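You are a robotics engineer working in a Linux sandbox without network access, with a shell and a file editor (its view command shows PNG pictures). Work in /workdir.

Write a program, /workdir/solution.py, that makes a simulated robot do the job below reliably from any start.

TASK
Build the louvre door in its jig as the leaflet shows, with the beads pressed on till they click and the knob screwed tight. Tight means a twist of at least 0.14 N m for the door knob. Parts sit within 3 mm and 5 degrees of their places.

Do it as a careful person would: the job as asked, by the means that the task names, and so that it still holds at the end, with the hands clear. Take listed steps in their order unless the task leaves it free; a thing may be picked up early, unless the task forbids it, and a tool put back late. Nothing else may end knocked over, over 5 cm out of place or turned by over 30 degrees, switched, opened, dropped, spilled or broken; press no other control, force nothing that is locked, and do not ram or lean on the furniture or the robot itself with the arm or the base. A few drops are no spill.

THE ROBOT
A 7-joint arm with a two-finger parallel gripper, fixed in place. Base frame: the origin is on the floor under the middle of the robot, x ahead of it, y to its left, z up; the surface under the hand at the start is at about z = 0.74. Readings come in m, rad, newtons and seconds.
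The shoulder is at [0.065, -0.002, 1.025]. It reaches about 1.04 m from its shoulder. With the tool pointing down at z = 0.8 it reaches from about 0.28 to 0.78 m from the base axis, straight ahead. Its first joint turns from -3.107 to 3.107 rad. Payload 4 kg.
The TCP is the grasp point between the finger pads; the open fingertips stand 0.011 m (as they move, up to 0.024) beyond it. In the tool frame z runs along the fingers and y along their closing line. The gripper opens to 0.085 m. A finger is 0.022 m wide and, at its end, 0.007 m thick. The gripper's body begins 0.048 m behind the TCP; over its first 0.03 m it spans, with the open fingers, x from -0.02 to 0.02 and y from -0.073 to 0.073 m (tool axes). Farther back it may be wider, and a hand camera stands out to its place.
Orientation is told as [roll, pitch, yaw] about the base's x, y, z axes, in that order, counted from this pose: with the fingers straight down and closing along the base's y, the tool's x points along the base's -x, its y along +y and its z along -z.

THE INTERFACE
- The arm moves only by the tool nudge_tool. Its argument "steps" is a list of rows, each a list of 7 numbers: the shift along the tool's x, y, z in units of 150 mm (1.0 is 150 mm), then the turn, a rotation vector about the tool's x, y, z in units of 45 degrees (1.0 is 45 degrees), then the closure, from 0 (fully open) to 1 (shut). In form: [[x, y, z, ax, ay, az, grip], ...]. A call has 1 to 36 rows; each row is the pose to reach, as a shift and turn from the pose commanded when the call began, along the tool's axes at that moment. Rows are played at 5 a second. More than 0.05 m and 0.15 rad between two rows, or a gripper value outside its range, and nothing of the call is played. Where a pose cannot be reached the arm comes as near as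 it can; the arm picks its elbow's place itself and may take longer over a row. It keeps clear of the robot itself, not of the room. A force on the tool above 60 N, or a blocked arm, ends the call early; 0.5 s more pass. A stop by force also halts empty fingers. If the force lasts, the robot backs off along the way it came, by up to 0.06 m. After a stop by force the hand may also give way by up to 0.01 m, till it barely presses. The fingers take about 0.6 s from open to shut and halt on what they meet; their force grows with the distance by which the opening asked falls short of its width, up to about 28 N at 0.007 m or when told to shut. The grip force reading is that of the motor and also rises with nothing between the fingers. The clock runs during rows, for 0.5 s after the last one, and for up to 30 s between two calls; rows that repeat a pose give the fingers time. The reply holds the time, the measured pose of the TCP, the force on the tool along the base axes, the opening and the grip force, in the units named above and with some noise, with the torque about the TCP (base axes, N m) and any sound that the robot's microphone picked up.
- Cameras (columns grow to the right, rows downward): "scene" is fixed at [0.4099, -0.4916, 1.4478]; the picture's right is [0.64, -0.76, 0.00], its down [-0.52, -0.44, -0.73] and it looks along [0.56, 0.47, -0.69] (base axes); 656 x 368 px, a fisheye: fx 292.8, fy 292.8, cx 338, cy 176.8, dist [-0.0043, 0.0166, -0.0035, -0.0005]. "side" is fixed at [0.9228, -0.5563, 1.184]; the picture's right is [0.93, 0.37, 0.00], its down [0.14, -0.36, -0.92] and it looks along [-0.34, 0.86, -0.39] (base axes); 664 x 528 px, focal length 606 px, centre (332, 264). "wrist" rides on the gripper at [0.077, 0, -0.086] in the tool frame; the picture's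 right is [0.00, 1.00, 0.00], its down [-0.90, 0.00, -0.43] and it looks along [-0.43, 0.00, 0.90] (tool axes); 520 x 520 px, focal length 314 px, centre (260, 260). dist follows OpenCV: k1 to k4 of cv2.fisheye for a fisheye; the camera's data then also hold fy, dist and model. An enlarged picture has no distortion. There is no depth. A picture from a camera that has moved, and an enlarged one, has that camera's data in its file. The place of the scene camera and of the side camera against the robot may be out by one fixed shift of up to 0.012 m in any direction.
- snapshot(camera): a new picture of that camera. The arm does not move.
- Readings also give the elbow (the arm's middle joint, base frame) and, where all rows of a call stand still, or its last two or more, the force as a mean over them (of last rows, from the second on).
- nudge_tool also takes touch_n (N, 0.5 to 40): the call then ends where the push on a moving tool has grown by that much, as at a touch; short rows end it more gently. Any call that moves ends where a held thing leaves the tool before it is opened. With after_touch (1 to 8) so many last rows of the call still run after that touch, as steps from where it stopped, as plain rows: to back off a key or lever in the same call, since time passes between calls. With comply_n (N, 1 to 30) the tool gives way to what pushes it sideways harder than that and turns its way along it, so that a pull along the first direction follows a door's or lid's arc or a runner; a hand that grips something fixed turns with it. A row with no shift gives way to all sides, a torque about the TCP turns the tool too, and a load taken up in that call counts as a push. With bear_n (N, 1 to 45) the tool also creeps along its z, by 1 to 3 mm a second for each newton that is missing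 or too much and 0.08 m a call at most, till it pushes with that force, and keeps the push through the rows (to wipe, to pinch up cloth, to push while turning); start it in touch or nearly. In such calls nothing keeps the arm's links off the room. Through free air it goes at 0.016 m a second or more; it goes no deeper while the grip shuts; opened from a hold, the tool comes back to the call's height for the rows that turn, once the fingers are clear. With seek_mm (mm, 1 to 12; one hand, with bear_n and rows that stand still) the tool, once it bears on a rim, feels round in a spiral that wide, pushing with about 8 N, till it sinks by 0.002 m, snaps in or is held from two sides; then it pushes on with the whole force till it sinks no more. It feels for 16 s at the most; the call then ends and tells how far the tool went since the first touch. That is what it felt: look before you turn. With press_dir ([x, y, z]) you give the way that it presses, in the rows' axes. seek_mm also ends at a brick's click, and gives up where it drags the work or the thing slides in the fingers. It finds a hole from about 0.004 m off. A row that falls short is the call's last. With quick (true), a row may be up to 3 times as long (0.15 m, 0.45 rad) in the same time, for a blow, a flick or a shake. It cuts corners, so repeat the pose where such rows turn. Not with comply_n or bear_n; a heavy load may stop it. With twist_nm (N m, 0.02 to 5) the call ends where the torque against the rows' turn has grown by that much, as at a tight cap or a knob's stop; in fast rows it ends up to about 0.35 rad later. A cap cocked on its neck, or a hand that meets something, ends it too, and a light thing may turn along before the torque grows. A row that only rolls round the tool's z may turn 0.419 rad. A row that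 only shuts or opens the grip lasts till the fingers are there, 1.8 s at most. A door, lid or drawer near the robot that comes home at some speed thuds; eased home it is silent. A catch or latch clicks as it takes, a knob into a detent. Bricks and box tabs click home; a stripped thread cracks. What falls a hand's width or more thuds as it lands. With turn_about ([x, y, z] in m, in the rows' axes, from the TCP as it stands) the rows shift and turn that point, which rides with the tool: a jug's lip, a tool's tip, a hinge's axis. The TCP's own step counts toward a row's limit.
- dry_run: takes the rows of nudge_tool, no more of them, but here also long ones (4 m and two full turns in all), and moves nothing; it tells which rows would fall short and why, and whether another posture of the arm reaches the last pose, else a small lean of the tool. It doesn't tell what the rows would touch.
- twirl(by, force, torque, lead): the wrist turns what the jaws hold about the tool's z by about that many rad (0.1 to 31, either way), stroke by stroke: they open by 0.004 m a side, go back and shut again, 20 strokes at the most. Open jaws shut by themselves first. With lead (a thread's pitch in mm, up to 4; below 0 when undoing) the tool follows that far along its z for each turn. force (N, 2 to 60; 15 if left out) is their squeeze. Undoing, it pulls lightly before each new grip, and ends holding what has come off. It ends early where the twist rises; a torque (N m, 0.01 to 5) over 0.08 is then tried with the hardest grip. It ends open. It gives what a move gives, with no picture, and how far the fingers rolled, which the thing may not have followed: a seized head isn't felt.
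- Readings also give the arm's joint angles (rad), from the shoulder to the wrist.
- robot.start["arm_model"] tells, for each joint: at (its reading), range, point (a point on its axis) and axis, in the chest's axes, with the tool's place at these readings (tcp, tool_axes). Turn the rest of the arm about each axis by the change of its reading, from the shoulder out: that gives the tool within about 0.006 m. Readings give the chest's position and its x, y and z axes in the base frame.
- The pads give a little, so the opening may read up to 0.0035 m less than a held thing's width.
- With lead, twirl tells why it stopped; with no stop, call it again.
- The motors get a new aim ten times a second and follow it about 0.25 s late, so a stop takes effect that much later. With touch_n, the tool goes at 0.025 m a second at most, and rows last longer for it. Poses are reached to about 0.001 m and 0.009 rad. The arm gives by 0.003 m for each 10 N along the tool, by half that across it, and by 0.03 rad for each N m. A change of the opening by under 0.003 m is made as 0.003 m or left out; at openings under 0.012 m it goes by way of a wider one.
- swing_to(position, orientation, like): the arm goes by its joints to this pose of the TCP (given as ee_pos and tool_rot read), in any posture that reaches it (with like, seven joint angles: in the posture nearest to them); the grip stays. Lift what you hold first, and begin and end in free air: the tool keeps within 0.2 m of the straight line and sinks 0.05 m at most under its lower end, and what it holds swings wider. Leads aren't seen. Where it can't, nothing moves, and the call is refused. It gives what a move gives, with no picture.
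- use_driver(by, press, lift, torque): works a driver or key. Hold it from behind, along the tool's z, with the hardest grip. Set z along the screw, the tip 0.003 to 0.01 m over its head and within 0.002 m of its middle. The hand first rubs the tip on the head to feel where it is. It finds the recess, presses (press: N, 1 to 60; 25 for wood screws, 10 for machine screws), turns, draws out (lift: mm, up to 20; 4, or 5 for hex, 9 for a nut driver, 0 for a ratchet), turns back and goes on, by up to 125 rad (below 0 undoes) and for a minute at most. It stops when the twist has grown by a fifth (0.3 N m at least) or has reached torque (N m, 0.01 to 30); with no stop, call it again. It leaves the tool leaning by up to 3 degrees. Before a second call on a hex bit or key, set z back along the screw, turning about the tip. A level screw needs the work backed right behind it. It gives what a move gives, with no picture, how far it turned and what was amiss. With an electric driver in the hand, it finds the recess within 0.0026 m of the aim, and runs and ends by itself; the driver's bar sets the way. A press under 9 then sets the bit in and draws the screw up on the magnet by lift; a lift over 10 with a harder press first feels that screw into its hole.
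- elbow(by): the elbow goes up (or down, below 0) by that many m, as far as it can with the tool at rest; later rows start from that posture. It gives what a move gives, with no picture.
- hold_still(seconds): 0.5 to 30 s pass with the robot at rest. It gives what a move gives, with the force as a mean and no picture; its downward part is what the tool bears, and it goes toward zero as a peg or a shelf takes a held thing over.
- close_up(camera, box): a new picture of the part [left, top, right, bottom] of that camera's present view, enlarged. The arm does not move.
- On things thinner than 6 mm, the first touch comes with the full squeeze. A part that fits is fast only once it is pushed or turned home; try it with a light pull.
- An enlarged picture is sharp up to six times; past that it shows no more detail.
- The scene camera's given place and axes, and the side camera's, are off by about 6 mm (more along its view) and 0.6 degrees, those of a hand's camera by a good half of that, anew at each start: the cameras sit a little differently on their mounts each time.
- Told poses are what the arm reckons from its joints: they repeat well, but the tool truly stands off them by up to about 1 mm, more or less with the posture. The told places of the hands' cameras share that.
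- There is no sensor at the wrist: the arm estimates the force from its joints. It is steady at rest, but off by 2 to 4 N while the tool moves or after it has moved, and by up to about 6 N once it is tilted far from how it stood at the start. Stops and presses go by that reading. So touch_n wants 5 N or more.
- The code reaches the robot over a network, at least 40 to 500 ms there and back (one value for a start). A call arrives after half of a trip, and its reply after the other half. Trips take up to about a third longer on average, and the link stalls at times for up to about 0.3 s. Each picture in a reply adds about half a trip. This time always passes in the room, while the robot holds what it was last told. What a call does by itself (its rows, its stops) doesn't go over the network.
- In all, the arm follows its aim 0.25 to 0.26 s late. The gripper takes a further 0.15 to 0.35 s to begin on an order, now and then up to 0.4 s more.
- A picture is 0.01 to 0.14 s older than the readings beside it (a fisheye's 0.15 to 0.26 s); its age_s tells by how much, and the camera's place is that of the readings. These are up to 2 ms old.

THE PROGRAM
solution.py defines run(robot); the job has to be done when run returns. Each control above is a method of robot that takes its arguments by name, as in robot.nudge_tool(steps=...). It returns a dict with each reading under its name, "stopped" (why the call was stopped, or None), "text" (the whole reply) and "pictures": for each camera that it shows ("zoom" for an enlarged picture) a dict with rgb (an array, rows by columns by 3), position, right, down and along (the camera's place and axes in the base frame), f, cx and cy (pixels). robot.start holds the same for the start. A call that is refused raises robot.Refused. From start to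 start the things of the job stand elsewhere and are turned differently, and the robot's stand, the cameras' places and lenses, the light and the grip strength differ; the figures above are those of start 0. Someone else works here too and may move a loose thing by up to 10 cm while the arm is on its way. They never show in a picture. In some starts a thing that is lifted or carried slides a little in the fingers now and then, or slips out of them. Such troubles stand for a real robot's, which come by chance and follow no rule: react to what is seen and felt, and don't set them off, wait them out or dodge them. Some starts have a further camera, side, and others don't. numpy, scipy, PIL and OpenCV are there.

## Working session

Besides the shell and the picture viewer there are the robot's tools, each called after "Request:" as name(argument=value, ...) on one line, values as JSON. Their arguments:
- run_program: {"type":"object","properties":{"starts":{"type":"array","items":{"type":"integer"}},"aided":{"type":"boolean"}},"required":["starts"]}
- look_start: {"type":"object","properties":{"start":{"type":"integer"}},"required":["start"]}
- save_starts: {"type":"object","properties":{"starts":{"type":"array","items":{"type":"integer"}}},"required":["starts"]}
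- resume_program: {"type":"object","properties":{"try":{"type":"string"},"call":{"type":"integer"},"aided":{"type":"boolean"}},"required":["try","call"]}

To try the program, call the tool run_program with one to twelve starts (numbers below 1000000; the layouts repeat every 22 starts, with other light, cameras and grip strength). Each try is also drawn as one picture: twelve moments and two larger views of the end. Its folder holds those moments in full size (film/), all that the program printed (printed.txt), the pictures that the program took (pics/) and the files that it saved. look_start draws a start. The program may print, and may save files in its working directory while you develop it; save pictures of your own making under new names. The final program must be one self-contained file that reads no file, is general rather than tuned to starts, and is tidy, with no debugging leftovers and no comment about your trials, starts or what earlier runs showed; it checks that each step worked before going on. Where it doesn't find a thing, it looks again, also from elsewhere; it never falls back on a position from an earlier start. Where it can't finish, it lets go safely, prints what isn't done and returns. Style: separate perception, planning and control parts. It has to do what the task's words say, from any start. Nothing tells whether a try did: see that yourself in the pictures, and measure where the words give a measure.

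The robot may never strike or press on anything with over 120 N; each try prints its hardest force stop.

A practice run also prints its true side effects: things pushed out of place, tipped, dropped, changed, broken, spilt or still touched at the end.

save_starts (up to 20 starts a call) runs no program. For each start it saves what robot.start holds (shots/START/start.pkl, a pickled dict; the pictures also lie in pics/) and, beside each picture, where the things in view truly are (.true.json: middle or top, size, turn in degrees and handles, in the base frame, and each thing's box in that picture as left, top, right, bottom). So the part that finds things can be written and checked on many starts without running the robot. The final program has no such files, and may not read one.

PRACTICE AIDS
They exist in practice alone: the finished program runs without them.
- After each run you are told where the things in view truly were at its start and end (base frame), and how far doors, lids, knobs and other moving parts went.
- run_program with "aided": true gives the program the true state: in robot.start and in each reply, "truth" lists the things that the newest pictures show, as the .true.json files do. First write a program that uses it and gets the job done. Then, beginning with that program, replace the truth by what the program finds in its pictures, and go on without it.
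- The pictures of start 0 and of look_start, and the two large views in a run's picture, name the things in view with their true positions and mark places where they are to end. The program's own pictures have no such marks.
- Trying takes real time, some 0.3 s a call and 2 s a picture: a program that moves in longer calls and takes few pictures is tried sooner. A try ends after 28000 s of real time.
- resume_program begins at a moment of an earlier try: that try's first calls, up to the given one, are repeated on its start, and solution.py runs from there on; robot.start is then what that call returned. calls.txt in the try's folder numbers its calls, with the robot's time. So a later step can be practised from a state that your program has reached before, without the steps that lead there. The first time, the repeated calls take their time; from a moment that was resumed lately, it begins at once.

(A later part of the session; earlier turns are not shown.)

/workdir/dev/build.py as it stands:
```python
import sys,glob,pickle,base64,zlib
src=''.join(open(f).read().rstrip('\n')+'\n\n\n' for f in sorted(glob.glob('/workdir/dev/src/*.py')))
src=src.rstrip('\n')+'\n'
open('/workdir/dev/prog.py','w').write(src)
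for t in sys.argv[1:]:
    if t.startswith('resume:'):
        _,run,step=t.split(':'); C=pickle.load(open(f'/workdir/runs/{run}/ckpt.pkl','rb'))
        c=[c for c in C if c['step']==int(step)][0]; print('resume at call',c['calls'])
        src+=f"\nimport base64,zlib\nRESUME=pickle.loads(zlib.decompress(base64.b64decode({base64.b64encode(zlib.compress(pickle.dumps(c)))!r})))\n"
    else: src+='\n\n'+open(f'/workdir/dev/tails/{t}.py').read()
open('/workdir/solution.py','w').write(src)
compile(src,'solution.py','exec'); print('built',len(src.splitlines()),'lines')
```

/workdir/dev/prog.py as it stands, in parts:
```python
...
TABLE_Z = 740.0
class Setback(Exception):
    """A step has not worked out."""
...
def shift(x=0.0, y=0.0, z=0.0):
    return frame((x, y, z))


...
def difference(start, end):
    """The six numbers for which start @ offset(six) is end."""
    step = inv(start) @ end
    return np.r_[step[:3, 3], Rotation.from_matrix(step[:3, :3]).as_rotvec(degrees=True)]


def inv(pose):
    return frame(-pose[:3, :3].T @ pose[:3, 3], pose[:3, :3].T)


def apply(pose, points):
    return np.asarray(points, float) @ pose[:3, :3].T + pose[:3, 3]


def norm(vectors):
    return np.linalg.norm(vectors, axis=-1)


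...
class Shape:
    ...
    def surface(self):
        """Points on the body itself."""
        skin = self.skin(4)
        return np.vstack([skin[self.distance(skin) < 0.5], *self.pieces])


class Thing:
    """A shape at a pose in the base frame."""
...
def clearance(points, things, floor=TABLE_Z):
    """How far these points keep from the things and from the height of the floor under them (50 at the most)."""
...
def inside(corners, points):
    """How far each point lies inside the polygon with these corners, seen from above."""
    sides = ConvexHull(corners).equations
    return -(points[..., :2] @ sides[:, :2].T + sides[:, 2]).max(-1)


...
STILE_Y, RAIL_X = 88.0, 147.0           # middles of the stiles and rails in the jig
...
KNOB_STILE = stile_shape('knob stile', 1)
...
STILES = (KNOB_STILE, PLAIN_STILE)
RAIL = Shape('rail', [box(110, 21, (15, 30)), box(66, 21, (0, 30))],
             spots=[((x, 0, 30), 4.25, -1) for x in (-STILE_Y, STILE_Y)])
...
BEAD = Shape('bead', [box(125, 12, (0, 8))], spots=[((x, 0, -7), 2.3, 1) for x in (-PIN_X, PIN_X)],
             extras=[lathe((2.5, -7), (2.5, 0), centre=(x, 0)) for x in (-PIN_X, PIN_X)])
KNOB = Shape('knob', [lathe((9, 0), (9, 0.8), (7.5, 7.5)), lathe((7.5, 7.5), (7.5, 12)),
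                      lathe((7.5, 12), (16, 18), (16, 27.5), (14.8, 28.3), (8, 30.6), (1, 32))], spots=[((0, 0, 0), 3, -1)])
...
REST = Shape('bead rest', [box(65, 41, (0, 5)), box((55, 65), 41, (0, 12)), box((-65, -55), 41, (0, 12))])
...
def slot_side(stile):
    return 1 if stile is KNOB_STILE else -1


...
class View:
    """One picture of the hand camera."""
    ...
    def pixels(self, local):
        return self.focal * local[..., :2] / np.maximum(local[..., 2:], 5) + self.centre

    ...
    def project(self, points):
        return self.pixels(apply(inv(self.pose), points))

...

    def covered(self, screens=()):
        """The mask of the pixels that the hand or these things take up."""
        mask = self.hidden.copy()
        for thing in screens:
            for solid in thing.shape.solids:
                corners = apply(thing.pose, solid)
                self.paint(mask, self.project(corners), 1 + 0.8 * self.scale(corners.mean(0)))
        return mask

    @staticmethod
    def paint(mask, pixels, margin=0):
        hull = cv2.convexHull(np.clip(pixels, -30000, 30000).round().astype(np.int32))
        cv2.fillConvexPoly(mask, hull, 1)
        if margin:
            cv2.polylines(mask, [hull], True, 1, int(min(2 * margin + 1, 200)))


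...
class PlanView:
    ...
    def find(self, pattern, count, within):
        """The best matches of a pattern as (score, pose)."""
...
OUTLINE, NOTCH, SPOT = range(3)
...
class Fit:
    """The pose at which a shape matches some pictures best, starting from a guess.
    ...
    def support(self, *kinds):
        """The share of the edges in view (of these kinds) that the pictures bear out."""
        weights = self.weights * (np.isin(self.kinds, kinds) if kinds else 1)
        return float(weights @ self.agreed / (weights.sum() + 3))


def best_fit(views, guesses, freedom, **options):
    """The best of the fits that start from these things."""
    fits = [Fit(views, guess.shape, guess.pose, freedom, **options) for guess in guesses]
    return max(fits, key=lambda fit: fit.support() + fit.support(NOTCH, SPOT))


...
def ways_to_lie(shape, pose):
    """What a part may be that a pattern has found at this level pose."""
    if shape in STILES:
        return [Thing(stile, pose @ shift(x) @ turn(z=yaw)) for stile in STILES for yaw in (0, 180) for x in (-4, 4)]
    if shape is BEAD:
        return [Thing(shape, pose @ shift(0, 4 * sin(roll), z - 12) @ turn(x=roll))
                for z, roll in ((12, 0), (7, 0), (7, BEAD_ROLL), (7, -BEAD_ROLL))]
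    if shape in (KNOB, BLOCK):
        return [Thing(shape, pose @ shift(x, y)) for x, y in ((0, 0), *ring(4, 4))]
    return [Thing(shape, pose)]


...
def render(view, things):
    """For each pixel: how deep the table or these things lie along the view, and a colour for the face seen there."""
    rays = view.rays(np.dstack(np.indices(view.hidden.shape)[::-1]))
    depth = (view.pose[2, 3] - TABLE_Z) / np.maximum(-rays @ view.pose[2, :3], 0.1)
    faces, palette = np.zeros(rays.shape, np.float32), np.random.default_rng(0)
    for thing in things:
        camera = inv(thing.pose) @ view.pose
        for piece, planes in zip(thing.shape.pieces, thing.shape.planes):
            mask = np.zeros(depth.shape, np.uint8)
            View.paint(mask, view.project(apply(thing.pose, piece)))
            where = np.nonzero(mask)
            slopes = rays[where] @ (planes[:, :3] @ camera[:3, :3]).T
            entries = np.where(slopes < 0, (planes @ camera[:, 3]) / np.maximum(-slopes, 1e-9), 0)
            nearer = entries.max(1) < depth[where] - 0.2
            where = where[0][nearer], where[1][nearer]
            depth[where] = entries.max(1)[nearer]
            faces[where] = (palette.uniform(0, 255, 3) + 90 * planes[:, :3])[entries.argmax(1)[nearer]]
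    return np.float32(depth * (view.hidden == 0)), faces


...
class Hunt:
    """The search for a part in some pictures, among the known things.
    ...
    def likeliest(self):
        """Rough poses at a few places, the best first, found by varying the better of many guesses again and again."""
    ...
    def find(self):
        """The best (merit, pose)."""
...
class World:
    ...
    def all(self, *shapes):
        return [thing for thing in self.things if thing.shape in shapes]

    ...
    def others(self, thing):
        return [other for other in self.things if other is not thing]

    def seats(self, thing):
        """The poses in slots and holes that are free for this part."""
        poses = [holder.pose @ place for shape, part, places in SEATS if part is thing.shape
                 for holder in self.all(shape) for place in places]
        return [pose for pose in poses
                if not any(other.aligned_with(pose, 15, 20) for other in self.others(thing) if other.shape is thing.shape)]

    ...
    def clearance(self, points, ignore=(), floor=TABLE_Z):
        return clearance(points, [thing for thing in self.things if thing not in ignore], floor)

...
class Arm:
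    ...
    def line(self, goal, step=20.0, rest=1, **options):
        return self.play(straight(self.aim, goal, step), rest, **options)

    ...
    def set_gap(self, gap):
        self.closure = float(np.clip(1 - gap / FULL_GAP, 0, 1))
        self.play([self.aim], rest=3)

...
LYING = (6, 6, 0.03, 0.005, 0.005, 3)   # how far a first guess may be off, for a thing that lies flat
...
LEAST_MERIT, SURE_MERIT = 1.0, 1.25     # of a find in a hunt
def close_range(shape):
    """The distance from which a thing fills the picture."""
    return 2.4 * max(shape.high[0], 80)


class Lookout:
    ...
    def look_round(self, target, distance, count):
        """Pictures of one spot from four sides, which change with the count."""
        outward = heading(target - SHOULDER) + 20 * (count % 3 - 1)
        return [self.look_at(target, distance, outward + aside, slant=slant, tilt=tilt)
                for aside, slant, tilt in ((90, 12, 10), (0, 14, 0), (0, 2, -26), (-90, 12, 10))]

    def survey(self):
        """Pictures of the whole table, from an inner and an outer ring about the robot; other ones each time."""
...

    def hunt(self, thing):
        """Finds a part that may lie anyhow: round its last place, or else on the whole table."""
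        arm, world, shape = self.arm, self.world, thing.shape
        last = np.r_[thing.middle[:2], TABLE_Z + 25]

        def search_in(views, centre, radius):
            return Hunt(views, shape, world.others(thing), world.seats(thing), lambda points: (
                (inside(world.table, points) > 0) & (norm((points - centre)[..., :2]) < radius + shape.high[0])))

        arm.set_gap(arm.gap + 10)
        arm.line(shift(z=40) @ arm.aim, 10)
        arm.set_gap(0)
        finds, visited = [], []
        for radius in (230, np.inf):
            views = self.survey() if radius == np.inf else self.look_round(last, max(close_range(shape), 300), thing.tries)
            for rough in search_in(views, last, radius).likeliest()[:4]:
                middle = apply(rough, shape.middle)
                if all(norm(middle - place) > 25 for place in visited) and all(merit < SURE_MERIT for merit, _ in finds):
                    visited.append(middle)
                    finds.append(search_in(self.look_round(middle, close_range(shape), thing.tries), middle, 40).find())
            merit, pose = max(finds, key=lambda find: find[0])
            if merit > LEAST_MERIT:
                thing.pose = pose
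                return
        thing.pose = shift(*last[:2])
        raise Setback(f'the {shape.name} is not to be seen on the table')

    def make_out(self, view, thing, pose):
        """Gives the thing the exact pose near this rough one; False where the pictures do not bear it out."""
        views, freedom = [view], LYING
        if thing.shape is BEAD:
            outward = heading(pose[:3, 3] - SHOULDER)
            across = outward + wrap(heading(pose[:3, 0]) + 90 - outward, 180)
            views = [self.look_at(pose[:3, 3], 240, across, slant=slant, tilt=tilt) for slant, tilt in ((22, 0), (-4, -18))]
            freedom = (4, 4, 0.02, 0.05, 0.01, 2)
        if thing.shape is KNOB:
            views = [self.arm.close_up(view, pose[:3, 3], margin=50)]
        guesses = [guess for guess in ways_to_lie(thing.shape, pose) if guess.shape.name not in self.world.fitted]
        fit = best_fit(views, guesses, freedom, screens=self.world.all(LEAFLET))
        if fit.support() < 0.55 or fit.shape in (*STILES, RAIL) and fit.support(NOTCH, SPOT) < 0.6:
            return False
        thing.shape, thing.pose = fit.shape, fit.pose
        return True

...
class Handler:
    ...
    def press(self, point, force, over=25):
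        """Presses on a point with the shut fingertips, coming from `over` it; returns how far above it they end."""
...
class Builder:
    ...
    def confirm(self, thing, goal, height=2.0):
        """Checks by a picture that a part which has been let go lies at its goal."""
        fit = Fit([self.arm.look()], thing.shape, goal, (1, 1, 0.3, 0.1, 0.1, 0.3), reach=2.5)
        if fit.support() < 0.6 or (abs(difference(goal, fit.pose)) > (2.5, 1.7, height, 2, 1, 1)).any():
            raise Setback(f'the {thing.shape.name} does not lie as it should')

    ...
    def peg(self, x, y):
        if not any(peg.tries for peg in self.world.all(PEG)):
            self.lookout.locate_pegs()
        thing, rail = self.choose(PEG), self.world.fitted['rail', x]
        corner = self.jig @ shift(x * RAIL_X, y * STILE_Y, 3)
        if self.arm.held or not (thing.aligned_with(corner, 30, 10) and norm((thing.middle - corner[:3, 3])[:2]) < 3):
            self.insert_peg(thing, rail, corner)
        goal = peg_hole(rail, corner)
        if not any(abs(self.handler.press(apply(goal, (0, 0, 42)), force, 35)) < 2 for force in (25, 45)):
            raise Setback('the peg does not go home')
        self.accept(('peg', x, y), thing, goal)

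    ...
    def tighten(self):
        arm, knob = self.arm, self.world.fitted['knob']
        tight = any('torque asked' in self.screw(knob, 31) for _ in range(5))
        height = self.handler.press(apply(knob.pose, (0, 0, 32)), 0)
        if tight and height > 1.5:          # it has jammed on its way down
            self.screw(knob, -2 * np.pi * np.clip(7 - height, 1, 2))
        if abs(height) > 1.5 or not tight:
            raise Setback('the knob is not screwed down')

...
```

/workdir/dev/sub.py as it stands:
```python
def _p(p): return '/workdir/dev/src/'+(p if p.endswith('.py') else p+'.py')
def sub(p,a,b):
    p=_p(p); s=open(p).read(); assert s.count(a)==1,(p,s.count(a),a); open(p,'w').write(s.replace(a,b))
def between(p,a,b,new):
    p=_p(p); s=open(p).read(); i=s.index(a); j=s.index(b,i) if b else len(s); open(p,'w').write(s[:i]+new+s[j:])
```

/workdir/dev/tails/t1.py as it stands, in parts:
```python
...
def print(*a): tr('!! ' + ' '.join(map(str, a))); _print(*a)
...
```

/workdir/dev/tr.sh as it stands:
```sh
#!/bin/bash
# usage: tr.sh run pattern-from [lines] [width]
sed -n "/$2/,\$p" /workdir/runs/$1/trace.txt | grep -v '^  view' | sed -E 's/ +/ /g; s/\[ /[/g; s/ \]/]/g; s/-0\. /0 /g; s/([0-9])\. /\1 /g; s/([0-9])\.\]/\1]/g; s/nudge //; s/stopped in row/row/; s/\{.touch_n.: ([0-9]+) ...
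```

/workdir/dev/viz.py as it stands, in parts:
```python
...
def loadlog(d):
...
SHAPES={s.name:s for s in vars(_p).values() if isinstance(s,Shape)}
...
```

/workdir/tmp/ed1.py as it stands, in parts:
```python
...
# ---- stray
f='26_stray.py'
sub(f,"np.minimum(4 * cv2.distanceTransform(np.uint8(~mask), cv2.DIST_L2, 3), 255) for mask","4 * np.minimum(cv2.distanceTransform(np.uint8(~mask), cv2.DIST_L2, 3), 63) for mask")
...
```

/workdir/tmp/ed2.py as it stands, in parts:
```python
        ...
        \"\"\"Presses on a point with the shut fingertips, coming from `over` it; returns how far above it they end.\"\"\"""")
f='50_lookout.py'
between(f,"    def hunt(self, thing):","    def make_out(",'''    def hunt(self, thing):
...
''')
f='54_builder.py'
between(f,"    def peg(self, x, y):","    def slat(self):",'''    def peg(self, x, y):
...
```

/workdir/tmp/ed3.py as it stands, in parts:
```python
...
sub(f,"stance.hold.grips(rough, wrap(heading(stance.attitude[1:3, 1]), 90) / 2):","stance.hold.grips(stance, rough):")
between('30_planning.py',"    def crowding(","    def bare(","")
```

```bash
cd /workdir && cat > tmp/e1.py <<'EOF'
import sys; sys.path.insert(0,'dev')
from sub import *
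sub('24_scene',"for yaw in (0, 180) for x in (-4, 4)]","for yaw in (0, 180) for x in range(-20, 21, 8)]")
sub('22_fit','''        return float(weights @ self.agreed / (weights.sum() + 3))
''','''        return float(weights @ self.agreed / (weights.sum() + 3))

    def marks_agree(self):
        """Whether the notches and holes of a stile or rail are where they belong, which its outline does not tell."""
        if self.shape in STILES:
            return self.support(NOTCH) > 0.55 and self.support(SPOT) > 0.35
        return self.shape is not RAIL or self.support(SPOT) > 0.6
''')
sub('50_lookout',"if fit.support() < 0.55 or fit.shape in (*STILES, RAIL) and fit.support(NOTCH, SPOT) < 0.6:","if fit.support() < 0.55 or not fit.marks_agree():")
between('50_lookout',"    def hunt(self, thing):","    def make_out(",'''    def hunt(self, thing):
        """Finds a part that may lie anyhow: round its last place, or else on the whole table."""
        arm, world, size = self.arm, self.world, close_range(thing.shape)
        last = np.r_[thing.middle[:2], TABLE_Z + 25]

        def search_in(views, shape, centre, radius):
            return Hunt(views, shape, world.others(thing), world.seats(thing), lambda points: (
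                (inside(world.table, points) > 0) & (norm((points - centre)[..., :2]) < radius + shape.high[0])))

        arm.set_gap(arm.gap + 10)
        arm.line(shift(z=40) @ arm.aim, 10)
        arm.set_gap(0)
        finds, visited = [], []
        for radius in (230, np.inf):
            views = self.survey() if radius == np.inf else self.look_round(last, max(size, 300), thing.tries)
            for rough in search_in(views, thing.shape, last, radius).likeliest()[:4]:
                middle = apply(rough, thing.shape.middle)
                if all(norm(middle - place) > 25 for place in visited) and all(find[0] < SURE_MERIT for find in finds):
                    visited.append(middle)
                    close = self.look_round(middle, size, thing.tries)
                    for rank, shape in enumerate(world.identities(thing)):
                        merit, pose = search_in(close, shape, middle, 40).find()
                        finds.append((merit - 0.1 * rank, shape, pose))
            merit, shape, pose = max(finds, key=lambda find: find[0])
            if merit > LEAST_MERIT:
                thing.shape, thing.pose = shape, pose
                return
        thing.pose = shift(*last[:2])
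        raise Setback(f'the {thing.shape.name} is not to be seen on the table')

''')
sub('50_lookout',"if guess.shape.name not in self.world.fitted]","if guess.shape in self.world.identities(thing)]")
sub('30_planning','''    def seats(self, thing):
''','''    def identities(self, thing):
        """The shapes that a loose thing may have, the likelier first: the two stiles look much alike."""
        alike = sorted(STILES, key=lambda shape: shape is not thing.shape) if thing.shape in STILES else [thing.shape]
        return [shape for shape in alike if shape.name not in self.fitted]

    def seats(self, thing):
''')
EOF
python3 tmp/e1.py && python3 dev/build.py log trace t1 && cat > tmp/cf.py <<'EOF'
# notch support in the confirm fits of stiles
import sys,glob; sys.path.insert(0,'/workdir/dev')
from viz import *
from multiprocessing import Pool
def one(run):
    try: V,X=loadlog(run)
    except Exception: return ''
    J=X['J']; out=[]
    for i,(n,vs,name,guess,pose,scr) in enumerate(X['fits']):
        if 'stile' in name and len(vs)==1 and not scr:
            s=SHAPES[name]; g=J@shift(y=-STILE_Y*slot_side(s))
            if np.allclose(g,guess,atol=1e-6):
                f=Fit([V[vs[0]]],s,g,(1,1,.3,.1,.1,.3),reach=2.5)
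                o=[t for t in STILES if t is not s][0]
                out.append(f"{run} {name[:5]} {f.support():.2f} N{f.support(NOTCH):.2f} (n={f.weights[f.kinds==NOTCH].sum():.0f}) S{f.support(SPOT):.2f} (n={f.weights[f.kinds==SPOT].sum():.0f})")
    return ' ; '.join(out)
if __name__=='__main__':
    with Pool(2) as p:
        for s in p.imap(one,[r[5:] for r in sorted(glob.glob('runs/032*')+glob.glob('runs/027*'))]): print(s,flush=True)
EOF
python3 tmp/cf.py
```

```text
built 2240 lines
027_start12 plain 0.89 N0.84 (n=71) S0.80 (n=34) ; 027_start12 knob  0.83 N0.79 (n=72) S0.75 (n=34)
027_start16 knob  0.88 N0.88 (n=71) S0.78 (n=29) ; 027_start16 plain 0.90 N0.92 (n=71) S0.80 (n=33)
027_start17 knob  0.88 N0.90 (n=69) S0.77 (n=29) ; 027_start17 plain 0.88 N0.90 (n=68) S0.77 (n=29)
027_start18 knob  0.87 N0.88 (n=70) S0.79 (n=34) ; 027_start18 plain 0.90 N0.87 (n=68) S0.79 (n=34)
027_start19 plain 0.89 N0.86 (n=71) S0.88 (n=22) ; 027_start19 knob  0.89 N0.89 (n=69) S0.88 (n=23)
027_start20 knob  0.87 N0.88 (n=71) S0.79 (n=34) ; 027_start20 plain 0.87 N0.86 (n=70) S0.80 (n=34)
027_start21 knob  0.87 N0.89 (n=63) S0.80 (n=34) ; 027_start21 plain 0.89 N0.86 (n=62) S0.80 (n=34)
027_start4 plain 0.93 N0.96 (n=71) S0.80 (n=34) ; 027_start4 knob  0.91 N0.89 (n=61) S0.87 (n=20)
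027_start5 knob  0.91 N0.86 (n=62) S0.89 (n=24) ; 027_start5 plain 0.89 N0.87 (n=65) S0.81 (n=31)
027_start6 knob  0.88 N0.89 (n=63) S0.79 (n=34) ; 027_start6 plain 0.89 N0.89 (n=63) S0.80 (n=34)
027_start7 knob  0.92 N0.96 (n=73) S0.80 (n=35) ; 027_start7 plain 0.89 N0.88 (n=71) S0.80 (n=35)
027_start9 knob  0.93 N0.96 (n=68) S0.80 (n=33) ; 027_start9 plain 0.89 N0.89 (n=72) S0.79 (n=32)
032_start116 knob  0.89 N0.85 (n=65) S0.80 (n=35) ; 032_start116 plain 0.89 N0.88 (n=62) S0.80 (n=34)
032_start124 knob  0.87 N0.89 (n=69) S0.80 (n=34) ; 032_start124 plain 0.90 N0.89 (n=69) S0.80 (n=34)
032_start125 knob  0.89 N0.89 (n=72) S0.78 (n=29) ; 032_start125 plain 0.88 N0.88 (n=70) S0.79 (n=31)
032_start126 knob  0.87 N0.88 (n=64) S0.80 (n=34) ; 032_start126 plain 0.89 N0.90 (n=69) S0.80 (n=34)
032_start127 knob  0.86 N0.87 (n=72) S0.78 (n=33) ; 032_start127 plain 0.88 N0.91 (n=71) S0.80 (n=33)
032_start128 knob  0.88 N0.89 (n=72) S0.78 (n=35) ; 032_start128 plain 0.88 N0.91 (n=67) S0.79 (n=36)
032_start129 knob  0.55 N0.52 (n=71) S0.00 (n=33) ; 032_start129 knob  0.68 N0.14 (n=72) S0.80 (n=26)
032_start130 knob  0.87 N0.87 (n=72) S0.80 (n=33) ; 032_start130 plain 0.88 N0.87 (n=72) S0.79 (n=33)
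032_start131 knob  0.86 N0.88 (n=70) S0.79 (n=34) ; 032_start131 plain 0.88 N0.88 (n=70) S0.80 (n=34)
032_start132 knob  0.79 N0.76 (n=71) S0.53 (n=34) ; 032_start132 plain 0.87 N0.91 (n=71) S0.64 (n=34)
032_start133 knob  0.86 N0.87 (n=72) S0.80 (n=32) ; 032_start133 plain 0.88 N0.88 (n=72) S0.80 (n=32)
032_start134 knob  0.88 N0.88 (n=73) S0.80 (n=34) ; 032_start134 plain 0.89 N0.88 (n=73) S0.78 (n=34)
```

```bash
cd /workdir && dev/tr.sh 032_start116 '== 19 knob' 26 200; echo ...; dev/tr.sh 032_start116 'HUNT5' 14 200; echo; dev/tr.sh 032_start126 '== 20 ' 40 260
```

```text
== 19 knob
 #486 n=14 F=[2 -0.1 -1.5] gap=0.0 | err=[-0.3 1 0.2 -0.1 -0.3 0.1]
 fit96 knob v[109] d=[-2.2 -2.38 -0.01 0 0 -0.6] sup=0.95/0.00 n=101
 fit97 knob v[109] d=[-6.2 -2.36 -0.01 0 0 -5.69] sup=0.95/0.00 n=101
 fit98 knob v[109] d=[-2.19 -6.36 -0.01 0 0 -5.73] sup=0.95/0.00 n=101
 fit99 knob v[109] d=[1.8 -2.37 -0.01 0 0 1.14] sup=0.96/0.00 n=101
 fit100 knob v[109] d=[-2.21 1.63 -0.01 0 0 1.75] sup=0.93/0.00 n=101
 TAKE knob at=[241.2 198.9 4.2] up=[0 0 1] yaw=101 (0.0, 10.0, 20.0, 0.0, -10.0, 0.0, 0.0) w=31.8
 #489 n=4 F=[1.8 0 -1.8] gap=52.5 | err=[-0.1 0.6 0 -0.1 -0.3 0.2]
 #490 n=5 F=[0.1 1 -0.4] gap=52.5 | err=[0.5 0.9 0 -0.1 -0.1 0.3]
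 fit101 knob v[110, 111] d=[0.03 -0.08 -0.12 0 0.01 0] sup=0.88/0.00 n=190
 #493 n=14 T9 F=[-0.1 0.9 -0.1] gap=52.5 | err=[-0.5 0.7 -0.1 -0.1 -0.1 0.3]
 #494 n=4 F=[-0.1 0.9 0.3] gap=0.0 | err=[-0.3 0.6 -0.4 0 -0.1 0.1]
 #495 n=4 F=[-0.1 0.9 0.3] gap=52.5 | err=[-0.3 0.6 -0.4 0 -0.1 0.1]
 #496 n=7 F=[-0.2 1 -1.7] gap=52.5 | err=[-0.1 0.9 -1 0 0.1 -0.1]
 #497 n=3 F=[0 0.5 -1.4] gap=52.5 | err=[0.2 -0.1 0.4 0 0.1 -0.1]
!! knob: the fingers have missed the knob
 #498 n=5 F=[-0.5 0.9 -1.6] gap=52.5 | err=[-0.4 -0.4 1 0 0 0.1]
 #499 n=3 F=[-0.2 1.3 -1.4] gap=52.5 | err=[0.5 0.3 -0.2 0 0 0.1]
 fit102 knob v[113] d=[-3.49 3 0 0 0 -2.51] sup=0.32/0.00 n=103
 fit103 knob v[113] d=[0.19 1.4 0 0 0 -0.7] sup=0.17/0.00 n=79
 fit104 knob v[113] d=[-3.48 -1.01 0 0 0 -2.6] sup=0.31/0.00 n=103
 fit105 knob v[113] d=[0.5 3 0 0 0 -3.15] sup=0.32/0.00 n=103
 fit106 knob v[113] d=[-3.41 6.72 0 0 0 0.55] sup=0.31/0.00 n=103
 #502 n=9 F=[0.6 0.6 -0.8] gap=52.5 | err=[0.8 -0.3 -0.3 0.1 -0.1 0.2]
 fit107 knob v[115] d=[-7.02 -0.33 0 0 0 1.76] sup=0.31/0.00 n=94
...
 HUNT5 knob v[156, 157, 158, 159] m=1.74 sc=0.41 at=[-354.9 -15.9 3.2] up=[0.01 0 -1] yaw=-133
 TAKE knob at=[-354.9 -15.9 3.2] up=[0.01 0 -1] yaw=-133 (0.0, 3.0, 20.0, 0.0, 40.0, 0.0, 0.0) w=31.8
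 #630 n=4 F=[0.8 -0.9 -2.2] gap=52.1 | err=[0.4 -0.2 0.1 0.1 0.1 -0.1]
 #631 n=10 F=[2.8 0.4 -2.7] gap=52.1 | err=[0 0.2 -0.4 0.2 0.1 0.1]
 fit134 knob v[160, 161] d=[0 0 0 0 0 0] sup=0.00/0.00 n=0
 fit135 knob v[160, 161] d=[0 0 0 0 0 0] sup=0.00/0.00 n=0
 fit136 knob v[160, 161] d=[0 0 0 0 0 0] sup=0.00/0.00 n=0
 fit137 knob v[160, 161] d=[0 0 0 0 0 0] sup=0.00/0.00 n=0
 fit138 knob v[160, 161] d=[0 0 0 0 0 0] sup=0.00/0.00 n=0
!! knob: the knob is no longer where it was
 #634 n=4 F=[2.7 0.3 -2.8] gap=62.7 | err=[0 0.2 -0.4 0.2 0.1 0.1]
 #635 n=6 F=[2.2 -0.6 -4.4] gap=62.7 | err=[-0.3 0.5 -0.3 0.2 0.1 0.1]
 #636 n=4 F=[2.2 -0.6 -4.4] gap=0.0 | err=[0 0.5 -0.1 0.2 0.1 0.1]
 #637 n=21 F=[0.7 0.4 -3.3] gap=0.0 

== 20 tightening the knob
 #479 n=4 F=[-0.3 0.2 1.1] gap=48.4 | err=[0.2 0.1 0 0 0 0.1]
 #480 n=2 T10 F=[-0.8 -0.1 0.8] gap=48.4 | err=[0.5 0.4 -0.5 0 0 0.1]
 #481 twirl n=0 {'by': 31, 'force': 25, 'torque': 0.2, 'lead': 1.0} F=[0.8 -0.3 1.6] gap=47.2 fingers rolled: 16.755 / strokes: 6
 #482 n=4 F=[0.7 -0.3 1.6] gap=47.2 | err=[0 0 0 0 0 -0.1]
 #483 n=6 F=[0.1 -0.9 -0.6] gap=47.2 | err=[0.1 -0.2 0.2 0 0 -0.1]
 #484 n=4 F=[0.3 -0.9 -0.8] gap=47.2 | err=[0.2 -0.2 0.2 0 0 -0.1]
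 #485 n=10 T10 F=[-1.3 0 1] gap=47.2 | err=[-0.1 -0.4 -0.3 0 -0.1 0]
 #486 twirl n=0 {'by': 31, 'force': 25, 'torque': 0.2, 'lead': 1.0} F=[-0.9 -0.9 0.9] gap=47.2 fingers rolled: 12.566 / strokes: 5
 #487 n=4 F=[-0.9 -0.9 0.9] gap=47.2 | err=[0 0 0 0 0 0]
 #488 n=6 F=[-0.9 -0.5 -0.6] gap=47.2 | err=[0.1 -0.3 0.3 0 0 0]
 #489 n=4 F=[-0.7 -0.5 -0.8] gap=47.2 | err=[0.1 -0.3 0.2 0 0 0]
 #490 n=10 T10 F=[-0.8 0.2 1.6] gap=47.2 | err=[0.1 -0.8 0.3 0 0 -0]
 #491 twirl n=0 {'by': 31, 'force': 25, 'torque': 0.2, 'lead': 1.0} F=[0.5 -0.2 -0.9] gap=47.2 the twist at the wrist rose to the torque asked for fingers rolled: 7.871 / strokes: 5
 #492 n=4 F=[0.5 -0.3 -0.9] gap=47.2 | err=[0 0.1 0 0 0 0]
 #493 n=6 F=[0.2 -0.8 -1.2] gap=47.2 | err=[0.3 0.5 0 0 0 0]
 #494 n=4 F=[0.4 -0.8 -1.4] gap=0.0 | err=[0.3 0.5 0.2 0 0 0]
 #495 n=5 F=[0.5 -0.6 0.7] gap=0.0 | err=[0 -0.1 -0.1 -0.3 0.1 -0.1]
 #496 n=14 {'touch_n': 7.0} F=[-1.1 1.5 1.5] gap=0.0 row 12: TOUCH' | err=[0.6 0.8 -10.4 0 0.1 -0.1]
 #497 n=5 F=[0.4 0.8 -0.4] gap=0.0 | err=[0.2 0 -0.3 0 0.1 -0.1]
 press height -1.63
!! tightening the knob: the knob is not screwed down
 #498 n=4 F=[0.5 0.7 -0.5] gap=48.4 | err=[0.1 0 0 0 0.1 -0.1]
 #499 n=10 T10 F=[-1.2 -0.5 2.4] gap=48.4 | err=[-0.2 -0.2 0.2 0 0.1 -0.1]
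 #500 twirl n=0 {'by': 31, 'force': 25, 'torque': 0.2, 'lead': 1.0} F=[-1 1.2 0.7] gap=47.2 the twist at the wrist rose to the torque asked for fingers rolled: 0.035 / strokes: 2
 #501 n=4 F=[-1 1 0.6] gap=47.2 | err=[0 0 0 0 0 0]
 #502 n=6 F=[0.9 -0.9 -1.9] gap=47.2 | err=[0.4 0.1 0 0 0 0]
 #503 n=4 F=[1 -0.8 -1.9] gap=0.0 | err=[0.3 0 -0.1 0 0 -0.1]
 #504 n=5 F=[0.8 -1.3 -0.5] gap=0.0 | err=[0.2 -0.2 0.7 0.1 0.1 -0.1]
 #505 n=14 {'touch_n': 7.0} F=[-1.3 0.2 2] gap=0.0 row 11: TOUCH' | err=[0.2 -0.2 -10.6 0 0.1 -0.1]
 #506 n=5 F=[0.8 -1.5 -1.6] gap=0.0 | err=[0.4 -0.2 0.5 0.1 0.1 -0.1]
 press height -1.43
== 21 clearing off
 #507 n=4 F=[0.8 -1.4 -1.7] gap=42.4 | err=[0.4 -0.1 0.6 0.1 0.1 0]
 #508 n=20 F=[-0.8 -0.4 -1] gap=42.4 | err=[-0.1 0.4 0.1 -0.1 -0.2 -0]
!! The door is built.
```

```bash
cd /workdir && for r in runs/027* runs/030* runs/032*; do [ -f $r/trace.txt ] && echo -n "$(sed -n '/== 20 /,$p' $r/trace.txt | grep 'press height' | awk '{print $3}' | tr '\n' ' ')| "; done; echo; echo pegs; for r in runs/032*; do echo -n "$(sed -n '/== 4 /,/== 8 /p' $r/trace.txt | grep 'press height' | awk '{print $3}' | tr '\n' ' ')| "; done; echo
cat > tmp/r1.py <<'EOF'
import sys; sys.path.insert(0,'/workdir/dev')
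from viz import *
V,X=loadlog('032_start116'); H=X['hunts'][5]
known=[Thing(SHAPES[n],p) for n,p in H['known']]
v=V[160]
for t in known:
    d,_=render(v,[t]); 
    if (d[v.hidden==0]<20).mean()>0.01: print(t.shape.name,(d[v.hidden==0]<20).mean(), apply(inv(v.pose),t.middle))
EOF
python3 tmp/r1.py; dev/tr.sh 032_start131 '== 18 ' 40 200
```

```text
| | -1.21 | | -0.33 | | -1.12 | -1.27 | -0.50 | | -1.02 | -1.01 | -0.87 | | | -1.47 | | | -0.88 | | | | -0.11 | -0.76 | -0.90 | -1.01 | -1.01 | -1.63 -1.43 | -0.97 | -0.94 | | -1.17 | -0.58 | -0.67 | -0.99 | -0.87 | 
pegs
-0.62 -0.63 -0.53 -0.74 | -0.76 -0.67 -0.63 -0.75 | -0.72 -0.64 -0.72 -0.85 | -1.30 -1.43 -0.94 -1.37 | -0.52 -0.45 -0.34 -0.68 | -0.68 -0.71 -0.71 -0.93 | | -0.80 -1.02 -0.79 -0.80 | -0.26 -0.37 -0.30 0.17 | -0.29 -0.63 -0.62 -0.65 | -0.60 -0.47 -0.75 -0.58 | -0.75 -0.77 -0.76 -0.46 | 
leaflet 0.6601940721322566 [  13.78  -70.93 -301.96]
== 18 near bead
 #432 n=13 F=[0.2 1.9 0.4] gap=0.0 | err=[-0.8 -0.1 0 -0.3 -0.1 -0]
 #434 n=21 F=[0.6 1.7 1.6] gap=0.0 
 #435 n=4 F=[-0.1 1.3 1.4] gap=0.0 | err=[0.7 0.2 0.2 -0.1 0.1 0.2]
 #437 n=21 F=[0.7 0.1 0.6] gap=0.0 
 #438 n=11 F=[0.5 1.2 0.7] gap=0.0 | err=[0 -0.1 -0.4 0 0 0.1]
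 fit91 bead v[96, 97] d=[2.07 -0.19 0 0 0 -0.14] sup=0.89/0.00 n=267
 fit92 bead v[96, 97] d=[-0.77 -2.03 0 0 0 -0.08] sup=0.92/0.00 n=262
 fit93 bead v[96, 97] d=[0.32 -3.76 0 0 0 -0.12] sup=0.49/0.00 n=254
 fit94 bead v[96, 97] d=[1.94 -2.25 0 0 0 -0.1] sup=0.91/0.00 n=262
 TAKE bead at=[347.8 76.5 -0.9] up=[0 0 1] yaw=-180 (-75.0, 1.5, 16.0, 180.0, -10.0, 0.0, 0.0) w=24.0
 #440 n=4 F=[0.4 1.4 0.7] gap=40.0 | err=[0 -0.1 -0.3 0 0 0.1]
 #441 n=18 F=[-0.6 0.6 0.8] gap=40.0 | err=[-0.3 0.3 0.4 -0.1 0 -0.1]
 fit95 bead v[98] d=[3.46 1.93 0.24 0 0.01 -0.12] sup=0.77/0.00 n=94
 fit96 bead v[98] d=[-0.54 1.93 0.24 0 0.01 -0.12] sup=0.77/0.00 n=94
 fit97 bead v[98] d=[3.46 -2.07 0.24 0 0.01 -0.12] sup=0.77/0.00 n=94
 fit98 bead v[98] d=[0.02 1.95 0.27 0 0.01 -0.14] sup=0.64/0.00 n=100
 fit99 bead v[98] d=[3.39 4.49 0.13 0 0.01 -1.05] sup=0.59/0.00 n=94
 #443 n=12 T9 F=[0.4 1.7 1.7] gap=40.0 row 11: TOUCH' | err=[0.4 -0.1 -9 -0.2 0 -0.3]
 #444 n=6 F=[-0.3 1.2 -0.4] gap=40.0 | err=[0.2 -0.8 -0.2 -0.1 0 -0.3]
!! near bead: something is in the way at the bead
 #445 n=11 F=[0.3 1.3 -0.3] gap=40.0 | err=[0.5 0.7 0 0 0 -0.3]
 #447 n=21 F=[-0.8 1.1 1.9] gap=40.0 
 #448 n=4 F=[0.2 0.8 0.4] gap=40.0 | err=[0 -0.5 0.4 0 0 -0.1]
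 #450 n=21 F=[0.3 0.8 1] gap=40.0 
 #451 n=11 F=[0.1 0.9 0.3] gap=40.0 | err=[-0.1 0.8 -0.4 0 0.2 -0.2]
 fit100 bead v[100, 101] d=[1.29 1.05 -0.01 0.01 0 -0.15] sup=0.99/0.00 n=266
 fit101 bead v[100, 101] d=[-1.39 -0.95 0 0 0 -0.1] sup=0.94/0.00 n=261
 fit102 bead v[100, 101] d=[0.29 -2.1 0 0 0 -0.14] sup=0.49/0.00 n=255
 fit103 bead v[100, 101] d=[1.27 -1.23 0 -0.01 0 -0.1] sup=0.90/0.00 n=262
 TAKE bead at=[345.1 74.5 4.1] up=[0 0 1] yaw=-180 (28.0, 1.5, 16.0, 180.0, 0.0, 0.0, 0.0) w=24.0
 #453 n=4 F=[-0.1 1.3 0.3] gap=40.0 | err=[-0.1 0.6 -0.2 0.1 0.2 -0.1]
 #454 n=19 F=[-0.8 0.8 0.7] gap=40.0 | err=[0 -0.5 0 -0.2 0 -0.1]
 fit104 bead v[102] d=[0.01 0.1 -0.03 0 -0.01 0.04] sup=0.94/0.00 n=156
 #456 n=14 T9 F=[0.6 0.5 1.7] gap=40.0 | err=[0.4 0.3 0.2 -0.2 0 0.2]
 #457 n=4 F=[0.5 0.5 1.7] gap=24.0 | err=[0.5 0.3 0.1 -0.2 0 0.2]
 #458 n=5 F=[-1.2 1 -1.5] gap=24.0 | err=[0.5 -0.3 -0.2 -0.2 0 0.2] part=[345.5 74.6 30.4]
 #459 n=15 F=[0.5 0.7 -0.1] gap=24.0 | err=[0.3 -0.4 -0.4 -0.2 0 0.1] part=[0.3 -102.3 62.4]
 fit105 bead v[103] d=[0.13 -0.12 -1.73 0 -0.45 0.28] sup=0.96/0.00 n=164
 fit106 knob stile v[103] d=[-0.8 -0.13 0 0 0 -0.09] sup=0.82/0.91 n=94
```

```bash
cd /workdir && cat > tmp/e2.py <<'EOF'
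import sys; sys.path.insert(0,'dev')
from sub import *
between('20_perception',"    def covered(self, screens=()):","    @staticmethod",'''    def silhouette(self, corners, margin=0.0):
        """The mask of a convex solid, as far as that lies in front of the camera, widened by a margin in millimetres."""
        local, mask = apply(inv(self.pose), corners), np.zeros_like(self.hidden)
        front, back = local[local[:, 2] >= 20, None], local[local[:, 2] < 20]
        if len(front):
            cuts = front + (back - front) * (front[..., 2:] - 20) / (front[..., 2:] - back[:, 2:])
            self.paint(mask, self.pixels(np.vstack([front[:, 0], *cuts])), margin and 1 + margin * self.focal / front[..., 2].mean())
        return mask

    def covered(self, screens=()):
        """The mask of the pixels that the hand or these things take up."""
        solids = [apply(thing.pose, solid) for thing in screens for solid in thing.shape.solids]
        return np.max([self.hidden, *(self.silhouette(solid, 0.8) for solid in solids)], axis=0)

''')
sub('26_stray','''            mask = np.zeros(depth.shape, np.uint8)
            View.paint(mask, view.project(apply(thing.pose, piece)))
            where = np.nonzero(mask)
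''','''            where = np.nonzero(view.silhouette(apply(thing.pose, piece)))
''')
sub('50_lookout','''            freedom = (4, 4, 0.02, 0.05, 0.01, 2)
''','''            freedom = (4, 4, 0.02, 0.05, 0.01, 2)
            guesses[1:] = [guess for guess in guesses[1:]
                           if clearance(apply(guess.pose, BEAD.surface()), self.world.all(REST), floor=0) > -3]
''')
sub('50_lookout','''        guesses = [guess for guess in ways_to_lie(thing.shape, pose) if guess.shape in self.world.identities(thing)]
''','')
sub('50_lookout','''        views, freedom = [view], LYING
''','''        views, freedom = [view], LYING
        guesses = [guess for guess in ways_to_lie(thing.shape, pose) if guess.shape in self.world.identities(thing)]
''')
sub('54_builder',"if not any(abs(self.handler.press(apply(goal, (0, 0, 42)), force, 35)) < 2 for force in (25, 45)):","if not any(-4 < self.handler.press(apply(goal, (0, 0, 42)), force, 35) < 2 for force in (25, 45)):")
sub('54_builder',"if abs(height) > 1.5 or not tight:","if not (tight and -4 < height < 1.5):")
sub('54_builder','''        if fit.support() < 0.6 or (abs(difference(goal, fit.pose)) > (2.5, 1.7, height, 2, 1, 1)).any():
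''','''        seen = fit.support() > 0.6 and (thing.shape not in STILES or fit.support(NOTCH) > 0.35)
        if not seen or (abs(difference(goal, fit.pose)) > (2.5, 1.7, height, 2, 1, 1)).any():
''')
EOF
python3 tmp/e2.py && python3 dev/build.py log trace t1 && python3 tmp/r1.py && cat dev/tails/t1.py && cat > tmp/r2.py <<'EOF'
import sys; sys.path.insert(0,'/workdir/dev')
from viz import *
V,X=loadlog('032_start116'); H=X['hunts'][5]
known=[Thing(SHAPES[n],p) for n,p in H['known']]
_,vs,name,guess,pose,scr=X['fits'][134]
views=[V[j] for j in vs]
for v in views: v.depth,_=render(v,known)
f=Fit(views,KNOB,guess,(3,3,.2,.05,.05,1.5),reach=3,screens=[Thing(SHAPES[n],p) for n,p in scr]); print(f.support(),f.weights.sum(),difference(guess,f.pose))
# stile hunts with both identities
for run,k in (('032_start129',0),('032_start129',7),('032_start126',0)):
    V,X=loadlog(run); H=X['hunts'][k]; known=[Thing(SHAPES[n],p) for n,p in H['known']]; views=[V[j] for j in H['views']]
    mid=apply(H['pose'],KNOB_STILE.middle)
    for s in STILES:
        t=time.time(); m,p=Hunt(views,s,known,[],lambda pts:(inside(X['table'],pts)>0)&(norm((pts-mid)[...,:2])<40+s.high[0])).find(); print(run,k,s.name,round(m,2),difference(X['J'],p),round(time.time()-t))
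EOF
python3 tmp/r2.py
```

```text
built 2246 lines
RESUME = None
CKPT = []
def checkpoint(step):
    b = B[0]; a = b.arm; T = b.world.things
    CKPT.append(pickle.loads(pickle.dumps(dict(step=step, calls=CALLS[0], things=[(t.shape.name, t.pose) for t in T], marks=[(t.astray, t.tries) for t in T], fitted={k: T.index(t) for k, t in b.world.fitted.items() if t in T},
        arm=(a.aim, a.bias, a.closure, a.accounts), optics=vars(a.optics), jig=b.jig, table=b.world.table, clutter=b.world.clutter))))
    pickle.dump(CKPT, open('ckpt.pkl', 'wb'))
def restore(c):
    b = B[0]; a = b.arm; S = {s.name: s for s in globals().values() if isinstance(s, Shape)}
    for (n, p), m in zip(c['things'], c['marks']): t = b.world.add(S[n], p); t.astray, t.tries = m
    b.world.fitted = {k: b.world.things[i] for k, i in c['fitted'].items()}
    a.aim, a.bias, a.closure, a.accounts = c['arm']; vars(a.optics).update(c['optics']); b.jig, b.world.table, b.world.clutter = c['jig'], c['table'], c['clutter']; CALLS[0] = c['calls']
_print = print
def print(*a): tr('!! ' + ' '.join(map(str, a))); _print(*a)
_wrap(Handler, 'press', lambda s, r, *a, **k: tr(f'  press height {r:.2f}'))
_wrap(Builder, 'push_slat', lambda s, r, *a, **k: tr(f'  push short {r:.2f}'))
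_ginit = Grip.__init__
def _grip_init(s, a, *args): _ginit(s, a, *args); s.args = args
Grip.__init__ = _grip_init
_take = Handler.take
def _taken(s, thing, grip): tr(f'  TAKE {thing.shape.name} {where(thing.shape, thing.pose)} {tuple(map(float, grip.args))} w={grip.stance.width:.1f}'); return _take(s, thing, grip)
Handler.take = _taken
_leave = Handler.leave
def _left(s, spot): tr(f'  LEAVE {where(s.taken.shape, spot)}'); return _leave(s, spot)
Handler.leave = _left
_steps = Builder.steps; _attempt = Builder.attempt
STEP = [-1]; LAST = 99
def _att(s, name, *a):
    names = [n for n, *_ in _steps(s)] + ['clearing off']; STEP[0] = k = names.index(name) - 1
    if k >= 0 and not s.arm.held: checkpoint(k)
    tr(f'== {k} {name}')
    return _attempt(s, name, *a)
Builder.attempt = _att
Builder.steps = lambda s: _steps(s)[RESUME['step'] + 1 if RESUME else 0:LAST + 2]
def run(robot):
    b = B[0] = Builder(Counting(robot))
    try:
        if RESUME: restore(RESUME)
        b.build()
    except Exception as e:
        import traceback; tr(traceback.format_exc()); print('END', repr(e))
    save()
_wrap(Arm, 'unwind', lambda s, r: tr(f"  UNWOUND q={np.round(s.reply['joint angles'], 1)}"))
0.9557174445149847 200.24030312671323 [ 0.04 -0.01  0.03  0.02  0.03  0.02]
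032_start129 0 knob stile 1.21 [ 28.77 -87.1    5.47   0.    -2.01   0.33] 41
032_start129 0 plain stile 1.45 [  22.61  -87.16    5.12    3.1    -0.11 -179.64] 12
032_start129 7 knob stile 1.54 [-517.69  -67.12  -12.65    0.09    0.19  107.29] 13
032_start129 7 plain stile 1.28 [-517.66  -67.3   -12.67   -0.29    0.26  -72.71] 38
032_start126 0 knob stile 1.21 [-295.29   36.74  -12.27    0.11   -0.21 -100.96] 42
032_start126 0 plain stile 1.45 [-295.37   36.89  -12.42    0.28    0.33   79.04] 14
```

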